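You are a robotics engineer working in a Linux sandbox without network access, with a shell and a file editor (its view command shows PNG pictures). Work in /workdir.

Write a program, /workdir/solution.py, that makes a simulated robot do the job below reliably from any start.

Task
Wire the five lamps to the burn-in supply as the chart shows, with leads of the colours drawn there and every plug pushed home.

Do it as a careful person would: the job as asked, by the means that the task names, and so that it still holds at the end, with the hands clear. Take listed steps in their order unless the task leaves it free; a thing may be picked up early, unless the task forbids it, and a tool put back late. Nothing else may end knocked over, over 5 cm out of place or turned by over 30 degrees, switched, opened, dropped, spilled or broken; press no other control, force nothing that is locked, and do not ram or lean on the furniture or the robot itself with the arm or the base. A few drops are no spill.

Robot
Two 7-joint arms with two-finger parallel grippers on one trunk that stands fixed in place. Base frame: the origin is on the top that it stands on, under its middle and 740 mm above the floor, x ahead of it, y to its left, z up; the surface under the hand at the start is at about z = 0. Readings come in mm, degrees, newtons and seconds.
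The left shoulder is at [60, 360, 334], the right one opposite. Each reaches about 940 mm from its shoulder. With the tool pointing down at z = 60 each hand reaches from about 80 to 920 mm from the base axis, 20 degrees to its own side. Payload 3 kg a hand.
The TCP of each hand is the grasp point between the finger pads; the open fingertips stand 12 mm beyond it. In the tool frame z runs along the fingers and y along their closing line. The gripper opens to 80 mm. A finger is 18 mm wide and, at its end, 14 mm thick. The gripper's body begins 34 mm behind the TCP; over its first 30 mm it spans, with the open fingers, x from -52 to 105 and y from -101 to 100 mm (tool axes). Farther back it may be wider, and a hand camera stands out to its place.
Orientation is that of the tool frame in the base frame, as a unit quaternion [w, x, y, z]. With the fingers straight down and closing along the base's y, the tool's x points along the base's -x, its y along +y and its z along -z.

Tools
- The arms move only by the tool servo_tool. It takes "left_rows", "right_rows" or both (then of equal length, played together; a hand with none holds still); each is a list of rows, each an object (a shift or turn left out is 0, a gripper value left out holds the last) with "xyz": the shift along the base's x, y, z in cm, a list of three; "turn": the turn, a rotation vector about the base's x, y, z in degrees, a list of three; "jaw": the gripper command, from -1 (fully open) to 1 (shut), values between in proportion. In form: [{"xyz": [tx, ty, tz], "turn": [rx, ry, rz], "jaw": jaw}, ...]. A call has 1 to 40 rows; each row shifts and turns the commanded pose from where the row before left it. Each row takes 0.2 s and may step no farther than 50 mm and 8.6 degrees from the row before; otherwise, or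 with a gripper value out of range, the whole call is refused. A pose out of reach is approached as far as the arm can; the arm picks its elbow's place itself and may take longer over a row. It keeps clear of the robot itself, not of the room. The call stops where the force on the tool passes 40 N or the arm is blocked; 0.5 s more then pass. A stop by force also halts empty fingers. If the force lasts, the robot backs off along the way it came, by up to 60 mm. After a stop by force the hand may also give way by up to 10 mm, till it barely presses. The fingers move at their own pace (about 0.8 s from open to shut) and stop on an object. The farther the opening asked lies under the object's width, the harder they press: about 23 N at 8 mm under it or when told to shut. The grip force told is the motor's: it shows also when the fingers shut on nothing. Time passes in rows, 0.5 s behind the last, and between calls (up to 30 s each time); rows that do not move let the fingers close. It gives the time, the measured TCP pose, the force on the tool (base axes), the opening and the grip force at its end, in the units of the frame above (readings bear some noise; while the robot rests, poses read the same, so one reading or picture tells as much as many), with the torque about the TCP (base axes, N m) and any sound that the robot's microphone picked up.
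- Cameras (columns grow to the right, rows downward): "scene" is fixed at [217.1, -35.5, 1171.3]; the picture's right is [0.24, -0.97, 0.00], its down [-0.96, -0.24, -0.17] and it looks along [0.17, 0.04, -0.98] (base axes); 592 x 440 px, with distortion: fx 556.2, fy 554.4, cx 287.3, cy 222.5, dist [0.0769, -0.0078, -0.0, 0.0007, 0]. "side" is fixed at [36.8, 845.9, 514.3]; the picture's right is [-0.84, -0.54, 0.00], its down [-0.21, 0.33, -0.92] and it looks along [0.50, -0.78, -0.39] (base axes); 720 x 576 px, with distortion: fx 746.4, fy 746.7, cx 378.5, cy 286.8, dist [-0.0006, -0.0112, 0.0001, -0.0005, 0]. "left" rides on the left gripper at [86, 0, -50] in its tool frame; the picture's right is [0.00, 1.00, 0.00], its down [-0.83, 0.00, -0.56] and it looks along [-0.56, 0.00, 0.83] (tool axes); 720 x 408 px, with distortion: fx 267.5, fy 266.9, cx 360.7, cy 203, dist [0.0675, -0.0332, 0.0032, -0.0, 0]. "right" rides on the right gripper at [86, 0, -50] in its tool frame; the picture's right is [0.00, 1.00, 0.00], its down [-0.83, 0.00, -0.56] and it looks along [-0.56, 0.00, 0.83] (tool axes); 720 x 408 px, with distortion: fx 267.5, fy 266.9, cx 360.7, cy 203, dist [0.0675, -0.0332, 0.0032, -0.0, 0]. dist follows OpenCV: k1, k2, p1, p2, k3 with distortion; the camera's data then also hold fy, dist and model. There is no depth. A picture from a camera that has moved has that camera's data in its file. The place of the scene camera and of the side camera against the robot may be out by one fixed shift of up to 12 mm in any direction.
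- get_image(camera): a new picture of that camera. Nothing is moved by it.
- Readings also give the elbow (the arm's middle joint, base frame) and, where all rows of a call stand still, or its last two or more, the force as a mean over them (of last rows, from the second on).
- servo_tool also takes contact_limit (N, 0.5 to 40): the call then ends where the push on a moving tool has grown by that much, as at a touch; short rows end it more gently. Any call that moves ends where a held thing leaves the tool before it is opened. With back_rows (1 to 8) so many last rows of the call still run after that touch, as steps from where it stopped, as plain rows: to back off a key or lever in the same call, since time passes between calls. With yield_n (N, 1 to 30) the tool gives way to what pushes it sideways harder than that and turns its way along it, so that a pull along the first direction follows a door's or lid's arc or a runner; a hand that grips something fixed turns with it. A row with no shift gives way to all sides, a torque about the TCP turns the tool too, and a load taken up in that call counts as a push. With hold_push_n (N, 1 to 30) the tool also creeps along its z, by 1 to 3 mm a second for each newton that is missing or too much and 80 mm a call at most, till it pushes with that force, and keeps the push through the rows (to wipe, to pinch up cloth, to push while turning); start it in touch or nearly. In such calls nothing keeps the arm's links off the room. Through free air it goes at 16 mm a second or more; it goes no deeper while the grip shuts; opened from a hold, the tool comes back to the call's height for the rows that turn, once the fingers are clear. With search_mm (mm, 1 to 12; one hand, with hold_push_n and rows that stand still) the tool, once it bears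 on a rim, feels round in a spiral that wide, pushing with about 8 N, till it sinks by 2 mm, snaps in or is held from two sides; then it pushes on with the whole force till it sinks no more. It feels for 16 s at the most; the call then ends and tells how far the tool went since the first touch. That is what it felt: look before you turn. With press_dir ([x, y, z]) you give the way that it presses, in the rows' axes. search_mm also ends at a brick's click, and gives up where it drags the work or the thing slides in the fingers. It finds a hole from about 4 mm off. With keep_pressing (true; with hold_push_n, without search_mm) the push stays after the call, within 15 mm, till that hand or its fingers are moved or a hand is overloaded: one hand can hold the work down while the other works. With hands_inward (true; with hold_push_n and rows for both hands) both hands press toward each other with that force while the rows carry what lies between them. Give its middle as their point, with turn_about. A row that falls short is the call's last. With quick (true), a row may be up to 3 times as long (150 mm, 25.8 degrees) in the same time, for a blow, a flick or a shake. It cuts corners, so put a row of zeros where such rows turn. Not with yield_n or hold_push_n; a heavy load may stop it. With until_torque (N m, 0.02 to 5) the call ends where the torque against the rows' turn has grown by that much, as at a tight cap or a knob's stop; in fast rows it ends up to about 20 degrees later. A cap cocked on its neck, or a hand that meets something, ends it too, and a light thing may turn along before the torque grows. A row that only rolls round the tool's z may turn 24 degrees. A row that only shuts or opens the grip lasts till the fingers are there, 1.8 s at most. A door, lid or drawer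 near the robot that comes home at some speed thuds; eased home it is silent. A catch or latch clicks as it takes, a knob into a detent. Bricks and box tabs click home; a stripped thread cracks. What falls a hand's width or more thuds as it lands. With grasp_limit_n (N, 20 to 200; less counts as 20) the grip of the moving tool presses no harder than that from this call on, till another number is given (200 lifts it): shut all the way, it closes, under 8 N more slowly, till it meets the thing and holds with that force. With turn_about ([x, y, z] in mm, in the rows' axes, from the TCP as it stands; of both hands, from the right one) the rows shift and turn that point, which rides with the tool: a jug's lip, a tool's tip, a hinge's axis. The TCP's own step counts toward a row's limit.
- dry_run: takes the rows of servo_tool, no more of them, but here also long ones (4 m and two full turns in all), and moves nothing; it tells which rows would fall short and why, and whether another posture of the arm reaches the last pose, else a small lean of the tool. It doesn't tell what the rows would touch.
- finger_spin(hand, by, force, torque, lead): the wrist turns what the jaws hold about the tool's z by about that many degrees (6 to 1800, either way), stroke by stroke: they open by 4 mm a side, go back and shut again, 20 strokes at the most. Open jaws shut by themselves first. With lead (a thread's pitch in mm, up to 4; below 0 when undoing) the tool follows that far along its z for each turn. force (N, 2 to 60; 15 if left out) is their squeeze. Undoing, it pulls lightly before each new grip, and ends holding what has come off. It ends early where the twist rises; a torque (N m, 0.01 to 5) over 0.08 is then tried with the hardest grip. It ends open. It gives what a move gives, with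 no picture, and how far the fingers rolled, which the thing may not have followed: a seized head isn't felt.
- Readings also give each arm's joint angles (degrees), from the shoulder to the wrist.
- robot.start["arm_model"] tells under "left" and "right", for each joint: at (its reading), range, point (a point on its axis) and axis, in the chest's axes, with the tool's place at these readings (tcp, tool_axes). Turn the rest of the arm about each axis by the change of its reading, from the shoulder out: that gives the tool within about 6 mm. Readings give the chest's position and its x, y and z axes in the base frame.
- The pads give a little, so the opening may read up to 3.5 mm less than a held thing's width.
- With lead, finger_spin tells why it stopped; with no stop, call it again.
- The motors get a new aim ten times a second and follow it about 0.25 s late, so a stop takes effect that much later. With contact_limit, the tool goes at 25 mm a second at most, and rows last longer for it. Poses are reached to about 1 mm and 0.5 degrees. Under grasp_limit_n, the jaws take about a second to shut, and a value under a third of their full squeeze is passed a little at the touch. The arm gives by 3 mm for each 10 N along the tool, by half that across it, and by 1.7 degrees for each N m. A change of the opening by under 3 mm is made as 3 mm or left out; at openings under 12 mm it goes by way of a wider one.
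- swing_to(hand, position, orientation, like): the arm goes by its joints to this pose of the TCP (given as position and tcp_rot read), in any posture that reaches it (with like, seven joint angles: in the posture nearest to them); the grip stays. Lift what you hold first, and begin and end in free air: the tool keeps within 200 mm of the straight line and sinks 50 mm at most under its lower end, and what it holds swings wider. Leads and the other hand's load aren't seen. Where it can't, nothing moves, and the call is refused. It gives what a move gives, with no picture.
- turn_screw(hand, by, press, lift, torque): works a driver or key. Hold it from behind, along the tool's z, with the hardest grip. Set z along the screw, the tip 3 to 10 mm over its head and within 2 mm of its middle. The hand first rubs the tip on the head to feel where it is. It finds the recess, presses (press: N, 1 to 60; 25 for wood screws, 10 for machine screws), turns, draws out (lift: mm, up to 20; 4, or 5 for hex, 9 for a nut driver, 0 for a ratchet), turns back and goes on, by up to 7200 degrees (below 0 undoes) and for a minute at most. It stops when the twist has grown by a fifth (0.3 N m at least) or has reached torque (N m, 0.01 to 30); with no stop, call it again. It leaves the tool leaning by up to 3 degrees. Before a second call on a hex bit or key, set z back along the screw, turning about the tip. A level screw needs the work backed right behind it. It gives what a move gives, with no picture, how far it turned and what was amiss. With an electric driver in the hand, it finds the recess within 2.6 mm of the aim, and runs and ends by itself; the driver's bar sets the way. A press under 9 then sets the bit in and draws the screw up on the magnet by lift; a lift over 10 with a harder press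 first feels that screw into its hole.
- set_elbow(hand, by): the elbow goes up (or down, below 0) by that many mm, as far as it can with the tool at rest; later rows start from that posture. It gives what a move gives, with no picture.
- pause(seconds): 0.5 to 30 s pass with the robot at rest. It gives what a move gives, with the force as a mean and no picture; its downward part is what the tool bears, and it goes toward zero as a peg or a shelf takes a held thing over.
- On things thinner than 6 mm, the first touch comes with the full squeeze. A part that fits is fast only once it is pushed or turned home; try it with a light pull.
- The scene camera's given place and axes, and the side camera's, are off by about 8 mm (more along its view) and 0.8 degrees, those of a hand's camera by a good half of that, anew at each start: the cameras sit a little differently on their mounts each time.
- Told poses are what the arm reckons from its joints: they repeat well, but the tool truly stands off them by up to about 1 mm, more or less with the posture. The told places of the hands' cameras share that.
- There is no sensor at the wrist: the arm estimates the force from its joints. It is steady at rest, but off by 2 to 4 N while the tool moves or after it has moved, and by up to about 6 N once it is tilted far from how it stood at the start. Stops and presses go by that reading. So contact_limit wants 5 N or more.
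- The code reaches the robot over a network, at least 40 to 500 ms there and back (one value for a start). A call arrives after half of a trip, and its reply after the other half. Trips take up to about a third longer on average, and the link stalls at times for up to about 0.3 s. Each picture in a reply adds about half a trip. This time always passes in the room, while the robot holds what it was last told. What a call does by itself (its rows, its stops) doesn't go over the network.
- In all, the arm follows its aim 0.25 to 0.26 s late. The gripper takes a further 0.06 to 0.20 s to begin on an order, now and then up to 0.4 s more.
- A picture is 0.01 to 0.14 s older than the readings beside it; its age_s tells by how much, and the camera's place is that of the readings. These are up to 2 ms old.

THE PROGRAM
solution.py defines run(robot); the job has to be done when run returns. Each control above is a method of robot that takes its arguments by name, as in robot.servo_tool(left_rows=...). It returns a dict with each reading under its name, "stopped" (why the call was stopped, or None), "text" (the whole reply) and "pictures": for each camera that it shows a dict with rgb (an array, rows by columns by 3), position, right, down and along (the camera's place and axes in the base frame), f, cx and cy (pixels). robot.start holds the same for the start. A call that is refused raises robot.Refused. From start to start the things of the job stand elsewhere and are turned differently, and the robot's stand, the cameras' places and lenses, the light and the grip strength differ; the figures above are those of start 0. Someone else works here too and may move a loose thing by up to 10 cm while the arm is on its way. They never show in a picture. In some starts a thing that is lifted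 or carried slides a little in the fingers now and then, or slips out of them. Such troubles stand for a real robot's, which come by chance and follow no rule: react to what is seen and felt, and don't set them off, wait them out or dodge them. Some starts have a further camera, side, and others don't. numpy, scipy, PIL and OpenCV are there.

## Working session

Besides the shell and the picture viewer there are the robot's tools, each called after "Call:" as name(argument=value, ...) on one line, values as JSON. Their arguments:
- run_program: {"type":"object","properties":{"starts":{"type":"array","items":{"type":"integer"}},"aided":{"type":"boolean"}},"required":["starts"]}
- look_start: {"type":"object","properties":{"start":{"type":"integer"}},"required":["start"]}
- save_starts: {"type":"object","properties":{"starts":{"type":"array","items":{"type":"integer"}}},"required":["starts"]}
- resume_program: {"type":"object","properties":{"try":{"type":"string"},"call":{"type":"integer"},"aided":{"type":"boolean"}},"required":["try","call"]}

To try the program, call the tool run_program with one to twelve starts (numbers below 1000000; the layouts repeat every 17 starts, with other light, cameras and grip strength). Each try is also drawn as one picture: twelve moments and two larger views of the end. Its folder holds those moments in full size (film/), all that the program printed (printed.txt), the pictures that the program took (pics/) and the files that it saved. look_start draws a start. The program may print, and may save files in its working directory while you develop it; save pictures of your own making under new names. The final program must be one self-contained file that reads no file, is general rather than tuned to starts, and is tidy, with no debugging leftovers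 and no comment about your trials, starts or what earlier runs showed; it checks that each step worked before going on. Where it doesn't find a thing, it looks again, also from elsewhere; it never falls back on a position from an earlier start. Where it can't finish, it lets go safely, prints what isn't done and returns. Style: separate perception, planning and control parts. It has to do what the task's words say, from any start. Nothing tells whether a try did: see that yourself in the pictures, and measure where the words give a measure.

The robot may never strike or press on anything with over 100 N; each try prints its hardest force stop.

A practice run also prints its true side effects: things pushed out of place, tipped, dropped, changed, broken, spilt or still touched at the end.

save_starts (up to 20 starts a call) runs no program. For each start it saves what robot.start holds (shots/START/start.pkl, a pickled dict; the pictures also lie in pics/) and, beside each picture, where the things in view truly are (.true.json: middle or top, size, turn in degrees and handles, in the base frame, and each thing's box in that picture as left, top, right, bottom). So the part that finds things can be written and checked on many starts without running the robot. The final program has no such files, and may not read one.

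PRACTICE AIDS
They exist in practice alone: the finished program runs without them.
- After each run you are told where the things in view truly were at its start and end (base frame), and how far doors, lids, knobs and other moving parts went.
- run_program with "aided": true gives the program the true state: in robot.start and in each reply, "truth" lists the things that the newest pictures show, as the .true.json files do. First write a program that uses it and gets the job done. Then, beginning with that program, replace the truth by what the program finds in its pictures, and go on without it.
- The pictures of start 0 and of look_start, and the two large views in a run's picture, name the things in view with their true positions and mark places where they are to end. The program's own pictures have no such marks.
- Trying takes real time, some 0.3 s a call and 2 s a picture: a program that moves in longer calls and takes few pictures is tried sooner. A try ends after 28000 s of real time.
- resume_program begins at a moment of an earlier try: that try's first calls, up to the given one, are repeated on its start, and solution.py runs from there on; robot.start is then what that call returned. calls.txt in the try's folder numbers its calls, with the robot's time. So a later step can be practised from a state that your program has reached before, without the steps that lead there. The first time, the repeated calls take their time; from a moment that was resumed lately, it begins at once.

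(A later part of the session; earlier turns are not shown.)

View /workdir/v/a.png

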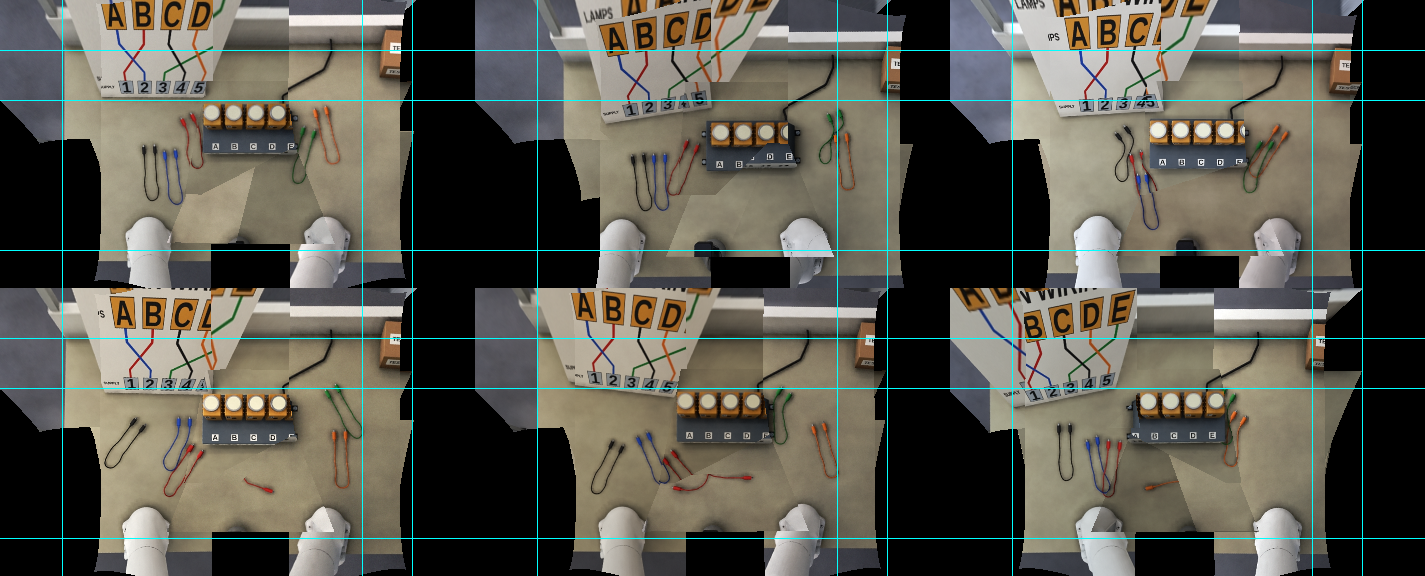

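```bash
cd /workdir; wc -l src/*.py; cat src/00_head.py; cat src/20_plan.py
```

```text
  148 src/00_head.py
   66 src/10_view.py
   73 src/11_supply.py
   55 src/12_chart.py
   92 src/13_leads.py
   77 src/14_scene.py
  410 src/20_plan.py
  123 src/30_arms.py
  356 src/40_job.py
 1400 total
"""Wire the five lamps to the burn-in supply as the chart shows."""
import re
from collections import Counter, namedtuple
from contextlib import suppress
from heapq import merge
from itertools import chain, islice, product

import cv2
import numpy as np
from scipy.optimize import least_squares, minimize
from scipy.ndimage import map_coordinates
from scipy.spatial import ConvexHull, cKDTree
from scipy.spatial.transform import Rotation

HANDS = ("left", "right")
SIDE = {"left": 1, "right": -1}
COLOURS = ("red", "orange", "green", "blue", "black")
HUES = np.array([0.0, -28.0, -145.0, 103.0])
EDGE_SATURATIONS = (0.55, 0.6, 0.36, 0.63)
UP, NOWHERE = np.array([0.0, 0.0, 1.0]), np.zeros((0, 3))
FINGERTIP_FROM_CAMERA = np.array([0.0, 28.0, 94.0])
FINGERS_DOWN = np.diag([-1.0, 1.0, -1.0])

SOCKET_PITCH = 65.0
SOCKETS = {
    "supply": np.array([[0.0, SOCKET_PITCH * (2 - i), 40.0] for i in range(5)]),
    "lamp": np.array([[80.0, SOCKET_PITCH * (2 - i), 98.0] for i in range(5)]),
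}
SOCKET_RADIUS = 7.0
LENS_X, LENS_Z, LENS_RADIUS = 109.0, 132.0, 19.0
CHART_LEAN, CHART_PITCH, CHART_TILES = np.radians(28.0), 66.7, 229.0
CHART_STUBS = {"lamp": 191.0, "supply": 86.0}
PLUG_RADIUS, PLUG_FRONT, PLUG_BACK, PLUG_END, PIN = 7.0, 14.0, 12.0, 24.0, 10.0
CABLE_LENGTH, SHADOW_WIDTH, TRACE_STEP = 400.0, 6.0, 6.0

SHOULDER, WRIST = np.array([60.0, 360.0, 334.0]), 210.0
GRASP_OPENING, GRASP_HEIGHT, GRASP_BEHIND, CABLE_DROP = 28.0, 14.5, 2.0, 88.0
CLEARANCE, STAND_OFF = 4.0, 26.0
FAIR_GRASP, WORST_GRASP, MOVING_COST = 4.0, 6.5, 2.0
HANG_HEIGHT, HANG_BEHIND, TOW_HEIGHT = 440.0, 55.0, 110.0
LOOK_HEIGHT, OVER_LAMPS, TRAVEL_HEIGHT, SHOULDER_BERTH = 110.0, 180.0, 320.0, 330.0
SUPPLY_BERTH = (-40.0, 200.0)
SNAG_FORCE, PUSH_FORCE, MOST_STEPS = 12.0, 22.0, 40
PLUG_WIDTHS, CABLE_WIDTHS = (12.0, 14.9), (1.5, 4.4)
PINCH_PITCHES = (0.0, -15.0, 18.0, 32.0)


def other(hand):
    return HANDS[1 - HANDS.index(hand)]


def turn(axis, degrees):
    c, s = np.cos(np.radians(degrees)), np.sin(np.radians(degrees))
    return np.array([[c, -s, 0], [s, c, 0], [0, 0, 1]] if axis == "z" else [[c, 0, s], [0, 1, 0], [-s, 0, c]])


def heading(yaw):
    return np.array([np.cos(np.radians(yaw)), np.sin(np.radians(yaw)), 0.0])


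def bearing(vector):
    return float(np.degrees(np.arctan2(vector[1], vector[0])))


def wrap(degrees):
    return (degrees + 180.0) % 360.0 - 180.0


class Frame:
    """A frame standing on the table: an origin and a turn about the vertical."""

    def __init__(self, x, y, yaw):
        self.origin, self.yaw = np.array([x, y, 0.0]), yaw
        self.axes = turn("z", yaw)

    def world(self, points):
        return np.asarray(points, float) @ self.axes.T + self.origin

    def local(self, points):
        return (np.asarray(points, float) - self.origin) @ self.axes


class Pose(namedtuple("Pose", "xyz yaw pitch", defaults=(0.0, 0.0))):
    """A hand's pose."""

    @property
    def axes(self):
        return turn("z", self.yaw) @ turn("y", self.pitch) @ FINGERS_DOWN

    def shifted(self, shift):
        return self._replace(xyz=np.asarray(self.xyz, float) + shift)

    def at_height(self, z):
        return self._replace(xyz=np.array([self.xyz[0], self.xyz[1], z]))


def pose_at(x, y, z, yaw=0.0, pitch=0.0):
    return Pose(np.array([x, y, z], float), yaw, pitch)


def box(low, high):
    return np.array([[x, y, z] for x in (low[0], high[0]) for y in (low[1], high[1]) for z in (low[2], high[2])], float)


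class Solid:
    """A convex obstacle."""

    def __init__(self, corners):
        planes = np.unique(ConvexHull(corners).equations.round(5), axis=0).astype(np.float32)
        self.normals, self.offsets = planes[:, :3], planes[:, 3]

    def clearance(self, points):
        return (np.asarray(points, np.float32) @ self.normals.T + self.offsets).max(axis=-1)

    def hides(self, eye, points, margin):
        """Which of the points lie behind the solid, or in it, as seen from the eye."""
        enter, leave = np.zeros(points.shape[:-1]), np.ones(points.shape[:-1])
        for normal, offset in zip(self.normals, self.offsets - margin):
            near, far = eye @ normal + offset, points @ normal + offset
            crossing = near / np.where(far == near, 1e-9, near - far)
            if near > 0:
                enter = np.maximum(enter, np.where(far < near, crossing, 2.0))
            else:
                leave = np.minimum(leave, np.where(far > near, crossing, 1.0))
        return enter <= leave


def supply_solids(supply):
    parts = [((0, -173, 0), (171, 173, 69)), ((79, -161, 69), (141, 161, 135)),
             ((17, -199, 0), (45, 199, 12)), ((125, -199, 0), (153, 199, 12))]
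    return [Solid(supply.world(box(*part))) for part in parts]


def on_chart(along, up):
    """A point of the chart's face, in the chart's frame."""
    along, up = np.broadcast_arrays(along, up)
    return np.stack([up * np.sin(CHART_LEAN), along, up * np.cos(CHART_LEAN)], -1)


def chart_solid(chart):
    sides = np.array([-178.0, 246.0])
    return Solid(chart.world(np.vstack([on_chart(sides, 0.0), on_chart(sides, 303.0), on_chart(sides, 0.0) + [195, 0, 0]])))


ROBOT_SOLIDS = [Solid(box((-90, -70, 0), (70, 70, 600)))] + [
    Solid(box((-100, 360 * side - 105, 0), (140, 360 * side + 100, 400))) for side in (1, -1)]


class Hold(namedtuple("Hold", "colour hand pose opening cost place yaw plug ahead", defaults=(0.0,))):
    """A hand's hold on what lies at a place, along a yaw: a plug, or a cable with the nearer plug so far ahead."""


Task = namedtuple("Task", "cost hold way spot landing")
VARIANTS = sorted((abs(aside) / 20 + abs(skew) / 15, aside, skew)
                  for aside in (0, 8, -8, 16, -16, 25, -25) for skew in (0, 12, -12, 24, -24))


def lattice(xs, ys, zs):
    return np.array([[x, y, z] for x in xs for y in ys for z in zs], float)


HAND_POINTS = np.vstack([
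    lattice((-30, 0, 30), np.linspace(-101, 101, 11), (-34, -70, -135)),
    lattice((-52,), (-40, 0, 40), (-36, -70, -110)),
    lattice((55, 80, 105), (-18, 18), (-34, -70)),
    [70 * heading(yaw) - z * UP for yaw in range(0, 360, 45) for z in (170, 250)]])


def hand_clearance(poses, solids, opening=GRASP_OPENING):
    """For each pose, how far the hand stays from the solids."""
    half = opening / 2
    shape = np.vstack([HAND_POINTS, lattice((-9, 9), (-half - 14, -half, half, half + 14), (11, -8)),
                       lattice((-11, 11), (-half - 26, half + 26), (-22,))])
    points = np.array([shape @ pose.axes.T + pose.xyz for pose in poses]).reshape(-1, len(shape), 3)
    return np.min([solid.clearance(points).min(axis=1) for solid in solids], axis=0)


def from_shoulder(hand, pose):
    """Range, bearing and height of the wrist from the shoulder."""
    offset = pose.xyz - WRIST * pose.axes[:, 2] - SHOULDER * [1, SIDE[hand], 1]
    return np.hypot(*offset[:2]), bearing(offset), offset[2]


def wound(hand, pose):
    """The same pose, with its yaw counted the way round that this wrist can turn."""
    azimuth = from_shoulder(hand, pose)[1]
    return pose._replace(yaw=azimuth + SIDE[hand] * (wrap(SIDE[hand] * (pose.yaw - azimuth) + 45) - 45))


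def reach_margin(hand, pose):
    """Roughly by how many mm a pose, and the way down to it, lie within the arm's range."""
    distance, azimuth, height = from_shoulder(hand, pose)
    twist = SIDE[hand] * (wound(hand, pose).yaw - azimuth)
    folded = np.hypot(max(distance - 88, 0), max(height, 0)) - 192
    stretched = 700 - np.hypot(distance - 88, max(abs(height), 150))
    across = np.interp(distance, [450, 650], [85, 72]) + SIDE[hand] * azimuth
    return min(folded, distance - 200, stretched, 2 * (twist + 200), 2 * (105 - twist), 8 * across, 4 * (95 - abs(azimuth)))


def arc(hand, start, goal):
    """Poses from start to goal that go round the shoulder and not across it."""
    shoulder = SHOULDER * [1, SIDE[hand], 0]
    first, last = (np.array([np.hypot(*(pose.xyz - shoulder)[:2]), bearing(pose.xyz - shoulder), pose.xyz[2],
                             pose.yaw, pose.pitch]) for pose in (start, goal))
    count = int(max(np.linalg.norm(goal.xyz - start.xyz) / 110, abs(goal.yaw - start.yaw) / 31)) + 1
    return [Pose(shoulder + distance * heading(azimuth) + z * UP, yaw, pitch)
            for distance, azimuth, z, yaw, pitch in np.linspace(first, last, count + 1)[1:]]


def ascent(hand, pose, height):
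    """Poses that rise from a pose to a height, bearing away from the other arm's shoulder near the top."""
    away = (pose.xyz - SHOULDER * [1, -SIDE[hand], 1]) * [1, 1, 0]
    lack = SHOULDER_BERTH - np.linalg.norm(away)
    if lack <= 0 or height <= OVER_LAMPS:
        return [pose.at_height(height)]
    clear = pose.shifted(lack * away / np.linalg.norm(away))
    return [pose.at_height(max(OVER_LAMPS, pose.xyz[2])), clear.at_height(max(OVER_LAMPS + 60, pose.xyz[2])), clear.at_height(height)]


def crowding(pose, opening, marks):
    """How many marks lie where the fingers would come down and close."""
    local = Frame(*pose.xyz[:2], pose.yaw).local(marks)
    return int(((np.abs(local[:, 0]) < 13) & (np.abs(local[:, 1]) < opening / 2 + 16)).sum())


def grasp_pose(xyz, yaw):
    return Pose(np.r_[(xyz - GRASP_BEHIND * heading(yaw))[:2], GRASP_HEIGHT], yaw)


def pinch_pose(xyz, yaw, pitch):
    """The pose in which the fingers' lowest edge stands just over the table at a place."""
    tip = np.array([-8.0 * np.sign(pitch), 0.0, 12.0])
    return Pose(np.r_[xyz[:2], 1.0] - Pose(xyz, yaw, pitch).axes @ tip, yaw, pitch)


def outline(plug):
    along = line(plug.xyz - PLUG_BACK * heading(plug.yaw), plug.xyz + 20 * heading(plug.yaw), 3.0)
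    return np.vstack([along + side * heading(plug.yaw + 90) for side in (-5, 5)])


def bend_side(scene, plug):
    """1 where the lead bends round to the plug's left, -1 where to its right."""
    local = Frame(*plug.xyz[:2], plug.yaw).local(scene.cable_of(plug))
    steps = np.diff(local[:, :2], axis=0)
    if len(steps) < 40:
        return np.sign(np.median(Frame(*plug.xyz[:2], plug.yaw).local(scene.marks[plug.colour])[:, 1]))
    return -np.sign(np.sum(wrap(np.diff([bearing(step) for step in steps]))[20:45]))


class Planner:
    """Chooses what to take hold of and where to put it."""

    def __init__(self, supplies, chart, wiring):
        self.supplies, self.wiring = supplies, wiring
        self.supply = supplies["left"]
        self.fixed = supply_solids(self.supply) + [chart_solid(chart)] + ROBOT_SOLIDS
        self.in_socket = {(colour, row): Solid(self.supply.world(self.socket(colour, row) + box((-42, -9, -9), (0, 9, 9))))
                          for colour in COLOURS for row in SOCKETS}
        self.plugged = []
        self.failures = []
        self.used_spots = []
        self.on_top = None

    def socket(self, colour, row):
        return SOCKETS[row][self.wiring[colour][row]]

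    def solids(self):
        return self.fixed + [self.in_socket[end] for end in self.plugged]

    def next_row(self, colour):
        return "lamp" if (colour, "supply") in self.plugged else "supply"

    def undone(self):
        return [colour for colour in COLOURS if any((colour, row) not in self.plugged for row in SOCKETS)]

    def blockers(self, colour):
        """The other leads whose supply sockets are still empty and lie under this one's finished loop."""
        first, last = sorted(self.wiring[colour].values())
        return [lead for lead in COLOURS if lead != colour and (lead, "supply") not in self.plugged
                and first <= self.wiring[lead]["supply"] <= last]

    def wanted(self):
        """The leads to choose from now.

        A lamp's cable would hang in the way of the supply sockets under it, so these are filled first.
        Apart from that, a lead that is begun is finished before others are.
        """
        begun = [colour for colour in self.undone() if self.anchor(colour) is not None]
        ready = [colour for colour in begun if self.next_row(colour) == "supply" or not self.blockers(colour)]
        return ready or sorted({lead for colour in begun for lead in self.blockers(colour)}) or self.undone()

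    def delay(self, scene, colour):
        """The cost of doing this lead before the others."""
        if self.anchor(colour) is not None:
            return -6.0 * (colour == self.on_top)
        x, y, _ = self.supply.local(scene.marks[colour]).T
        in_the_way = np.sum((x > -170) & (x < 0) & (np.abs(y) < 215)) > 60
        return 1.0 * len(self.blockers(colour)) - 6 * in_the_way - 4 * (colour == self.on_top)

    def anchor(self, colour):
        """Where the cable leaves the lead's plugged end, or None."""
        for row in SOCKETS:
            if (colour, row) in self.plugged:
                return self.supply.world(self.socket(colour, row) - [PLUG_FRONT + PLUG_END, 0, 0])
        return None

    def seat(self, hand, colour, back=0.0, up=0.0, row=None):
        """The hand's pose with a plug of the lead home, the next one if no row is given; or so far back and up."""
        offset = [-PLUG_FRONT - GRASP_BEHIND - back, 0, GRASP_HEIGHT - PLUG_RADIUS + up]
        supply = self.supplies[hand]
        return Pose(supply.world(self.socket(colour, row or self.next_row(colour)) + offset), supply.yaw)

    def seated_hold(self, colour, row):
        """A hold on a plug that is in its socket."""
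        hand = max(HANDS, key=lambda hand: reach_margin(hand, self.seat(hand, colour, STAND_OFF, row=row)))
        pose = self.seat(hand, colour, back=4.0, row=row)
        return Hold(colour, hand, pose, GRASP_OPENING, 0.0, pose.xyz, pose.yaw, Plug(colour, pose.xyz, pose.yaw, 1.0))

    def hands_for(self, colour):
        return [hand for hand in HANDS if reach_margin(hand, self.seat(hand, colour, STAND_OFF)) > 0]

    def lookouts(self, hand, front, wide):
        """Poses from which a hand surveys its side of the table, each with the corners of the patch that it maps."""
        (x, y, _), side = self.supply.origin, SIDE[hand]
        stops = [(pose_at(x - 60, y, 380, 0, 25), (60, y - 420), (x + 60, y + 420))] if front else []
        stops.append((pose_at(x + 50, y + 350 * side, 380, -90 * side, 20),
                      (100, y + 390 * side - 240), (730, y + 390 * side + 240)))
        if wide:
            stops.append((pose_at(x + 260, y + 250 * side, 380, 0, 25), (x, y + 250 * side - 300), (780, y + 250 * side + 300)))
            stops.append((pose_at(x + 50, y + 560 * side, 380, -90 * side, 25),
                          (60, y + 570 * side - 160), (730, y + 570 * side + 160)))
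        return stops

    def bad_luck(self, hand, place):
        """How often a hold near this place has failed."""
        return sum((1.0 if hand == hold.hand else 0.5) for hold in self.failures
                   if np.linalg.norm((hold.place - place)[:2]) < 15)

    def times_laid(self, colour, spot):
        """How often this lead has been laid near a spot before."""
        return sum(lead == colour and np.linalg.norm(spot - old) < 100 for lead, old in self.used_spots)

    def ease(self, poses, hands, opening=GRASP_OPENING):
        """For each pose, by roughly how many mm the best of the hands can take it."""
        reach = [max(reach_margin(hand, pose) for hand in hands) for pose in poses]
        return np.minimum(reach, hand_clearance(poses, self.solids(), opening) - CLEARANCE)

    def hold_at(self, scene, colour, hand, square, place, plug=None, exact=False):
        """The best hold on what lies at a place, or None. Where the square pose has no room, wide-open fingers
        come down askew or off to a side, and turn it or draw it along as they shut."""
        solids, best = self.solids(), None
        if reach_margin(hand, square) < -30 or hand_clearance([square], solids)[0] < -35:
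            return None
        bodies = np.vstack([NOWHERE] + [outline(other) for other in scene.plugs if other is not plug])
        own = scene.marks[colour]
        marks = np.vstack([scene.others(colour), own[np.abs(Frame(*place[:2], square.yaw).local(own)[:, 1]) > 12]])
        for cost, aside, skew in VARIANTS:
            if best and best.cost < cost or exact and cost > 1.25:
                break
            pose = wound(hand, square._replace(yaw=square.yaw + skew).shifted(aside * heading(square.yaw + skew + 90)))
            opening = min(GRASP_OPENING + 2 * abs(aside) + abs(skew) / 3, 79)
            reach = reach_margin(hand, pose)
            if reach < 0 or crowding(pose, opening, bodies):
                continue
            room = hand_clearance([pose], solids, opening)[0] - CLEARANCE
            if room > 0:
                clutter = crowding(pose, opening, marks)
                cost += (min(clutter / 5, 3) if plug else clutter / 3) + max(0, 1 - reach / 50) + max(0, 0.5 - room / 20)
                if not best or cost < best.cost:
                    best = Hold(colour, hand, pose, opening, cost, place, square.yaw, plug)
        return best and best._replace(cost=best.cost + 3 * self.bad_luck(hand, place))

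    def grasp(self, scene, plug, hand, exact):
        """The best hold on a plug, or None. One that is to push the plug home has to be exact."""
        hold = self.hold_at(scene, plug.colour, hand, grasp_pose(plug.xyz, plug.yaw), plug.xyz, plug, exact)
        return hold and hold._replace(cost=hold.cost + 4 * (1 - plug.score))

    def pinch(self, scene, colour, hand, near, yaw, pitch):
        """The best hold on a lead's cable where it passes nearest to a place, or None."""
        piece = scene.piece(colour, near)
        if not piece:
            return None
        middle, along, blur = piece
        hold = self.hold_at(scene, colour, hand, pinch_pose(middle, yaw + wrap(2 * (along - yaw)) / 2, pitch), middle)
        return hold and hold._replace(cost=hold.cost + 1 + abs(pitch) / 25 + 4 * max(0, blur - 0.15))

    def grasps(self, scene, colour):
        """Holds on a lead's loose plugs that the same hand can then push home, the best first."""
        free, holds = self.anchor(colour) is None, []
        for plug in scene.plugs_of(colour)[:2 if free else 1]:
            against_bend = free and bend_side(scene, plug) * self.socket(colour, "supply")[1] < 0
            options = [self.grasp(scene, plug, hand, True) for hand in self.hands_for(colour)]
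            holds += [hold._replace(cost=hold.cost + 0.5 * against_bend) for hold in options if hold]
        return sorted(holds, key=lambda hold: hold.cost)

    def over_obstacle(self, points, margin):
        return any((solid.clearance(points * [1, 1, 0] + PLUG_RADIUS * UP) < margin).any() for solid in self.fixed)

    def hanging_pose(self, spot):
        """The hand's pose that hangs a lead's free plug over a spot."""
        return Pose(np.r_[spot[:2] + HANG_BEHIND * heading(self.supply.yaw)[:2], HANG_HEIGHT], self.supply.yaw)

    def parking(self, scene, hold):
        """Spots on which to lay the free plug of a lead whose other one goes to the supply; with costs, the best first.

        The cable is laid nearly taut, as a slack one curls up and draws the plug back.
        """
        socket = self.socket(hold.colour, "supply") * [0, 1, 0] + PLUG_RADIUS * UP
        tail, front = self.supply.world(socket + [[-38, 0, 0], [-120, 0, 0]])
        marks, side = cKDTree(scene.others(hold.colour)), bend_side(scene, hold.plug)
        plugs = cKDTree(np.array([plug.xyz for plug in scene.plugs if plug.colour != hold.colour]).reshape(-1, 3))
        loose = scene.tree(colour for colour in self.undone() if colour != hold.colour)
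        loops = scene.tree(colour for colour in COLOURS if colour not in self.undone())
        waits, ranked = bool(self.blockers(hold.colour)), []
        for angle, length in product(np.arange(60.0, 301.0, 5.0), (340.0, 290.0, 240.0)):
            spot = tail + length * heading(self.supply.yaw + angle)
            lane, way = line(spot, front), heading(bearing(spot - front))
            if reach_margin(hold.hand, self.hanging_pose(spot)) < 0 or self.over_obstacle(lane, 20):
                continue
            landings = [grasp_pose(spot - short * way, bearing(way)) for short in (15, 45, 80)]
            ease = np.minimum(self.ease(landings, HANDS), 40)
            room = np.minimum(marks.query([pose.xyz for pose in landings])[0], 60)
            natural, used = side * np.sin(np.radians(angle)) > 0, self.times_laid(hold.colour, spot)
            covers, tangles = loose.query(lane)[0].min() < 15, np.sum(loops.query(lane)[0] < 30)
            worth = (2 * ease.mean() + room.mean() + min(plugs.query(lane)[0].min(), 50) + 10 * natural + 0.5 * length
                     - 60 * used - (80 if waits else 15) * covers - 6 * tangles)
            ranked.append((max(0, 340 - worth) / 60 - worth / 1000, spot))
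        return sorted(ranked, key=lambda pair: pair[0])

    def round_supply(self, hand, start, goal):
        """Poses from start to goal that lead a hanging lead past the supply's front and not over it."""
        ends, poses = self.supply.local([start.xyz, goal.xyz]), []
        for y in np.array([-1.0, 1.0]) * np.sign(ends[1, 1] - ends[0, 1]) * SUPPLY_BERTH[1]:
            part = (y - ends[0, 1]) / (ends[1, 1] - ends[0, 1] or np.inf)
            x, _, z = ends[0] + part * (ends[1] - ends[0])
            if 0 < part < 1 and x > SUPPLY_BERTH[0]:
                poses.append(Pose(self.supply.world([SUPPLY_BERTH[0], y, z]), start.yaw + part * (goal.yaw - start.yaw),
                                  start.pitch))
        stops = [start, *(pose for pose in poses if reach_margin(hand, pose) > 0), goal]
        return [pose for leg in zip(stops, stops[1:]) for pose in arc(hand, *leg)]

    def carry_way(self, hold, spot):
        """Poses that bring a held plug over its socket, laying the other one on the spot, if any, on the way."""
        hand, over = hold.hand, self.seat(hold.hand, hold.colour, STAND_OFF, 60)
        if spot is None:
            top = hold.pose.at_height(130)
            return [top, *self.round_supply(hand, top, over)]
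        rise, hanging = ascent(hand, hold.pose, HANG_HEIGHT), self.hanging_pose(spot)
        down = hanging.at_height(HANG_HEIGHT - 80)
        return [*rise, *self.round_supply(hand, rise[-1], hanging), down, *arc(hand, down, over)]

    def connections(self, scene, colour, worst):
        """Tasks that take a plug of this lead to its socket, the best first."""
        tasks = []
        for hold in self.grasps(scene, colour):
            spots = (self.parking(scene, hold)[:4] or [(4.0, None)]) if self.anchor(colour) is None else [(0.0, None)]
            for cost, spot in spots if hold.cost < worst else []:
                way = self.carry_way(hold, spot)
                if hand_clearance(way, self.fixed).min() > 0:
                    tasks.append(Task(hold.cost + cost, hold, [*way, self.seat(hold.hand, colour, STAND_OFF)], spot, None))
        return sorted(tasks, key=lambda task: task.cost)

    def handles(self, scene, colour):
        """Holds by which a lead can be laid elsewhere: on a loose plug, or on the cable near one."""
        free = self.anchor(colour) is None
        holds = [self.grasp(scene, plug, hand, False) for plug in scene.plugs_of(colour)[:2 if free else 1] for hand in HANDS]
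        for piece in filter(None, (scene.piece(colour, place) for place in thinned(scene.marks[colour], 16.0))):
            middle, yaw, _ = piece
            length, yaw = min((scene.length_to_plug(colour, middle, way), way) for way in (yaw, yaw + 180))
            doubt = length > CABLE_LENGTH * 0.6
            if length < 45 or length > 160 and not free:
                continue
            for hand, sign, pitch in product(HANDS, (1, -1), PINCH_PITCHES):
                hold = self.pinch(scene, colour, hand, middle, yaw + 90 - 90 * sign, pitch)
                if hold:
                    holds.append(hold._replace(ahead=sign * (60.0 if doubt else length),
                                               cost=hold.cost + (3 if doubt else length / 100)))
        return sorted(filter(None, holds), key=lambda hold: hold.cost)

    def landings(self, scene, colour):
        """Poses in which a loose plug of this lead would lie well to be grasped, each with its worth."""
        anchor = self.anchor(colour)
        if anchor is None:
            poses = [pose_at(x, y, PLUG_RADIUS, yaw) for x in range(200, 601, 50)
                     for y in range(-650, 651, 50) for yaw in range(-180, 180, 30)]
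            roots = [pose.xyz - 300 * heading(pose.yaw) for pose in poses]
        else:
            tail = anchor * [1, 1, 0] + PLUG_RADIUS * UP
            front = self.supply.world([-120, self.supply.local(tail)[1], PLUG_RADIUS])
            spots = [tail + length * heading(self.supply.yaw + angle)
                     for angle in range(60, 301, 10) for length in (320, 280, 240)]
            poses, roots = [Pose(spot, bearing(spot - front)) for spot in spots], [front] * len(spots)
        ease = self.ease([grasp_pose(pose.xyz, pose.yaw) for pose in poses], self.hands_for(colour))
        marks = cKDTree(scene.others(colour))
        plugs = cKDTree(np.array([plug.xyz for plug in scene.plugs if plug.colour != colour]).reshape(-1, 3))
        found = []
        for pose, root, margin in zip(poses, roots, ease):
            lane = line(pose.xyz, root)
            if margin > 0 and scene.seen(pose.xyz[None])[0] and not self.over_obstacle(lane, 20):
                gaps = marks.query(lane)[0]
                found.append((2 * min(margin, 40) + 1.5 * min(gaps[0], 50) + min(plugs.query(lane)[0].min(), 40)
                              - 2 * (gaps < 15).sum() - 40 * self.times_laid(colour, pose.xyz), pose))
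        return found

    def laying_way(self, hold, start, landing):
        """Poses that lift a hold and lay the lead out so that its nearer plug comes down at the landing; or None."""
        hand, slack, way = hold.hand, abs(hold.ahead), heading(landing.yaw)
        goal = wound(hand, Pose(np.r_[(landing.xyz - slack * way)[:2], hold.pose.xyz[2] + (1 if hold.plug else 4)],
                                landing.yaw + 180 * (hold.ahead < 0), hold.pose.pitch))
        dangling = goal.shifted(0.9 * max(slack - 60, 0) * way + max(slack, 40) * UP)
        anchor = self.anchor(hold.colour)
        if anchor is None:
            height = max(HANG_HEIGHT - slack, dangling.xyz[2])
            over = dangling.shifted(-0.8 * (height - dangling.xyz[2]) * way).at_height(height)
        else:
            over = dangling.at_height(max(dangling.xyz[2], TOW_HEIGHT))
        if min(reach_margin(hand, pose) for pose in (over, dangling, goal)) < 10:
            return None
        rise = ascent(hand, start, over.xyz[2])
        poses = [*rise, *self.round_supply(hand, rise[-1], over), *arc(hand, over, dangling), goal]
        if anchor is not None:
            tether = max(CABLE_LENGTH - slack - 20, np.linalg.norm(start.xyz - anchor) + 15)
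            if max(np.linalg.norm(pose.xyz - anchor) for pose in poses) > tether:
                return None
        return poses if hand_clearance(poses[1:], self.solids()).min() > 0 else None

    def layings(self, hold, start, landings):
        """Landings with the ways to them, the best first."""
        def worth(entry):
            value, pose = entry
            twist = wound(hold.hand, pose._replace(yaw=pose.yaw + 180 * (hold.ahead < 0))).yaw - start.yaw
            return value - 0.05 * np.linalg.norm(pose.xyz - start.xyz) - 0.15 * abs(twist)

        for entry in sorted(landings, key=worth, reverse=True):
            way = self.laying_way(hold, start, entry[1])
            if way:
                yield worth(entry), entry[1], way

    def moves(self, scene, colour, worst):
        """Tasks that lay this lead out afresh, the best first."""
        holds = [hold for hold in self.handles(scene, colour) if hold.cost < worst + 1]
        landings = self.landings(scene, colour) if holds else []
        for first in range(0, min(len(holds), 48), 12):
            options = [(25 * hold.cost - worth, Task(hold.cost + MOVING_COST, hold, way, None, landing))
                       for hold in holds[first:first + 12]
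                       for worth, landing, way in islice(self.layings(hold, hold.pose, landings), 2)]
            yield from (task for _, task in sorted(options, key=lambda option: option[0]))

    def tasks(self, scene, worst):
        """What can be done now, the most promising first."""
        def ranked(colour):
            delay = self.delay(scene, colour)
            for task in chain(self.connections(scene, colour, worst), self.moves(scene, colour, worst)):
                yield task._replace(cost=task.cost + delay)

        return merge(*map(ranked, self.wanted()), key=lambda task: task.cost)
```

```bash
cd /workdir; cat src/30_arms.py; cat dev/debug.py; cat dev/build.sh
```

```text
class Arms:
    """Moves the hands, keeps their commanded poses and takes their pictures."""

    def __init__(self, robot):
        self.robot = robot
        self.state = robot.start
        self.mounts = {hand: np.zeros(6) for hand in HANDS}
        self.aim, self.aim_axes = {}, {}
        self.heard = Counter()
        for hand in HANDS:
            self.adopt(hand)

    def position(self, hand):
        return np.array(self.state[hand + "_position"], float)

    def axes(self, hand):
        w, x, y, z = self.state[hand + "_tcp_rot"]
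        return Rotation.from_quat([x, y, z, w]).as_matrix()

    def opening(self, hand):
        return self.state[hand + "_gripper_width"]

    def force(self, hand):
        return np.linalg.norm(self.state[hand + "_contact_force"])

    def adopt(self, hand):
        """Take the measured pose as the commanded one."""
        axes = self.axes(hand)
        yaw, pitch, _ = Rotation.from_matrix(axes @ FINGERS_DOWN).as_euler("ZYX", degrees=True)
        self.aim[hand] = wound(hand, Pose(self.position(hand), yaw, pitch))
        self.aim_axes[hand] = axes

    def note(self, reply):
        self.state = reply
        for report in reply["text"].splitlines():
            if report.startswith("heard"):
                self.heard.update(re.findall("snap|pop", report))

    def steps(self, hand, poses, stride, spin):
        """Rows through the poses, each with the pose at which it ends."""
        start, axes, steps = self.aim[hand], self.aim_axes[hand], []
        for goal in poses:
            shift = np.asarray(goal.xyz, float) - start.xyz
            yaw, pitch = goal.yaw - start.yaw, goal.pitch - start.pitch
            count = int(np.ceil(max(np.linalg.norm(shift) / stride, np.hypot(yaw, pitch) / spin, 1e-6)))
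            for part in np.arange(1, count + 1) / count:
                pose = Pose(start.xyz + part * shift, start.yaw + part * yaw, start.pitch + part * pitch)
                rotation = Rotation.from_matrix(pose.axes @ axes.T).as_rotvec(degrees=True)
                rows = int(np.linalg.norm(rotation) / (spin + 0.5)) + 1
                steps += [({"xyz": (shift / count / rows / 10).tolist(), "turn": (rotation / rows).tolist()}, pose)] * rows
                axes = pose.axes
            start = goal
        return steps

    def can(self, hand, *poses):
        """Whether the arm could go through the poses from where it is."""
        steps = self.steps(hand, poses, 150.0, 32.0)[:40]
        try:
            return "fall short" not in self.robot.dry_run(**{hand + "_rows": [row for row, _ in steps]})["text"]
        except self.robot.Refused:
            return True

    def move(self, hand, *poses, opening=None, stride=40.0, spin=8.0, rest=1, **options):
        """Go through the poses. Tells whether the hand got there without being stopped."""
        steps = self.steps(hand, poses, stride, spin)
        steps += [({"xyz": [0, 0, 0]}, poses[-1] if poses else self.aim[hand])] * rest
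        jaw = {} if opening is None else {"jaw": 1 - opening / 40.0}
        for first in range(0, len(steps), 40):
            batch = steps[first:first + 40]
            self.note(self.robot.servo_tool(**{hand + "_rows": [{**row, **jaw} for row, _ in batch]}, **options))
            goal = batch[-1][1]
            if self.state["stopped"] or any(words in self.state["text"] for words in ("out of reach", "is now the measured")):
                self.adopt(hand)
                return False
            self.aim[hand], self.aim_axes[hand] = goal, goal.axes
        if np.linalg.norm(self.position(hand) - self.aim[hand].xyz) > 3 and self.force(hand) < 5:
            self.adopt(hand)
        return True

    def press(self, hand, direction, force, *poses, **options):
        """Push with a force along a direction, while going through the poses."""
        self.move(hand, *poses, hold_push_n=force, press_dir=direction.tolist(), **options)
        self.adopt(hand)

    def way_to(self, hand, goal):
        """Poses that lead up, over everything on the table and down to a goal."""
        start, goal = self.aim[hand], wound(hand, goal)
        up, down = (ascent(hand, pose, max(pose.xyz[2], TRAVEL_HEIGHT)) for pose in (start, goal))
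        return [*up, *arc(hand, up[-1], down[-1]), *down[-2::-1], goal]

    def travel(self, hand, goal, opening=None):
        """Take an empty hand to a pose; from a fresh posture if it falls short."""
        self.park(other(hand))
        if self.move(hand, *self.way_to(hand, goal), opening=opening):
            return True
        self.park(hand)
        return self.move(hand, *self.way_to(hand, goal), opening=opening)

    def park(self, hand):
        """Swing an arm out to its own side, elbow up."""
        side = SIDE[hand]
        place = Pose(np.array([170.0, 770.0 * side, 560.0]), 30.0 * side)
        if np.linalg.norm(self.aim[hand].xyz - place.xyz) < 10:
            return
        if self.aim[hand].xyz[2] < TRAVEL_HEIGHT + 10:
            self.move(hand, *ascent(hand, self.aim[hand], TRAVEL_HEIGHT + 20))
        x, y, z, w = Rotation.from_matrix(place.axes).as_quat()
        try:
            self.note(self.robot.swing_to(hand=hand, position=place.xyz.tolist(), orientation=[w, x, y, z],
                                          like=[-75, -25, 0, 110, 0, 95, -45]))
            self.adopt(hand)
        except self.robot.Refused:
            self.move(hand, *self.way_to(hand, place))

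    def raise_elbow(self, hand):
        with suppress(self.robot.Refused):
            self.note(self.robot.set_elbow(hand=hand, by=300))

    def look(self, hand):
        picture = self.robot.get_image(camera=hand)["pictures"][hand]
        return View(picture, self.mounts[hand])



# ---------------- development hooks ----------------
import pickle as _pickle, time as _time, traceback as _tb
_LOG = []
import builtins as _b
_F = []
def print(*a, **k):
    if not _F: _F.append(open('log.txt', 'w'))
    _b.print(*a, file=_F[0], flush=True)
    if a and not str(a[0]).startswith(' '): _b.print(*a)
class _Spy:
    def __init__(s, robot):
        s._r = robot; s.start = robot.start; s.Refused = robot.Refused; s.n = 0; s.last = robot.start
    def __getattr__(s, name):
        f = getattr(s._r, name)
        def call(**kw):
            s.n += 1
            try:
                r = f(**kw)
            except s.Refused as e:
                print(f'  #{s.n} {name} REFUSED {e}'); raise
            if name == 'get_image':
                cam = kw['camera']; p = dict(r['pictures'][cam])
                p['png'] = cv2.imencode('.png', p.pop('rgb'))[1]
                _LOG.append(dict(n=s.n, cam=cam, pic=p, truth=r.get('truth'), state={k: v for k, v in s.last.items() if k.startswith(('left', 'right'))}, tag=_TAG[0], by='/'.join(f.name for f in _tb.extract_stack()[-5:-2])))
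                print(f'  #{s.n} image {cam} shot{len(_LOG)-1}')
            elif name == 'dry_run':
                print(f'  #{s.n} dry', r['text'][:170].replace('\n', ' | '))
            else:
                s.last = r
                h = kw.get('hand') or ('left' if 'left_rows' in kw else 'right')
                ex = [l for l in r['text'].split('\n') if not l.startswith(('left_', 'right_', 'chest', 'clock', 'truth', 'left joints', 'right joints'))]
                print(f"  #{s.n} {name[:5]} {h[0]} t={r['clock']:.0f} p={r[h+'_position']} F={r[h+'_contact_force']} w={r[h+'_gripper_width']} j={[round(j) for j in r[h+'_joint angles']]}", *ex)
            return r
        return call
_TAG = [""]
np.set_printoptions(precision=1, suppress=True, legacy="1.25")
_run = run
def run(robot):
    t = _time.time()
    try:
        _run(_Spy(robot))
    finally:
        _pickle.dump(_LOG, open('shots.pkl', 'wb'))
        print('real time', round(_time.time() - t), 'cpu', round(_time.process_time()))
#!/bin/bash
# build.sh [extra files...]
cd /workdir; cat src/*.py "$@" > solution.py; python3 -c "import ast;ast.parse(open('/workdir/solution.py').read())"; cat src/*.py > dev/lib.py
```

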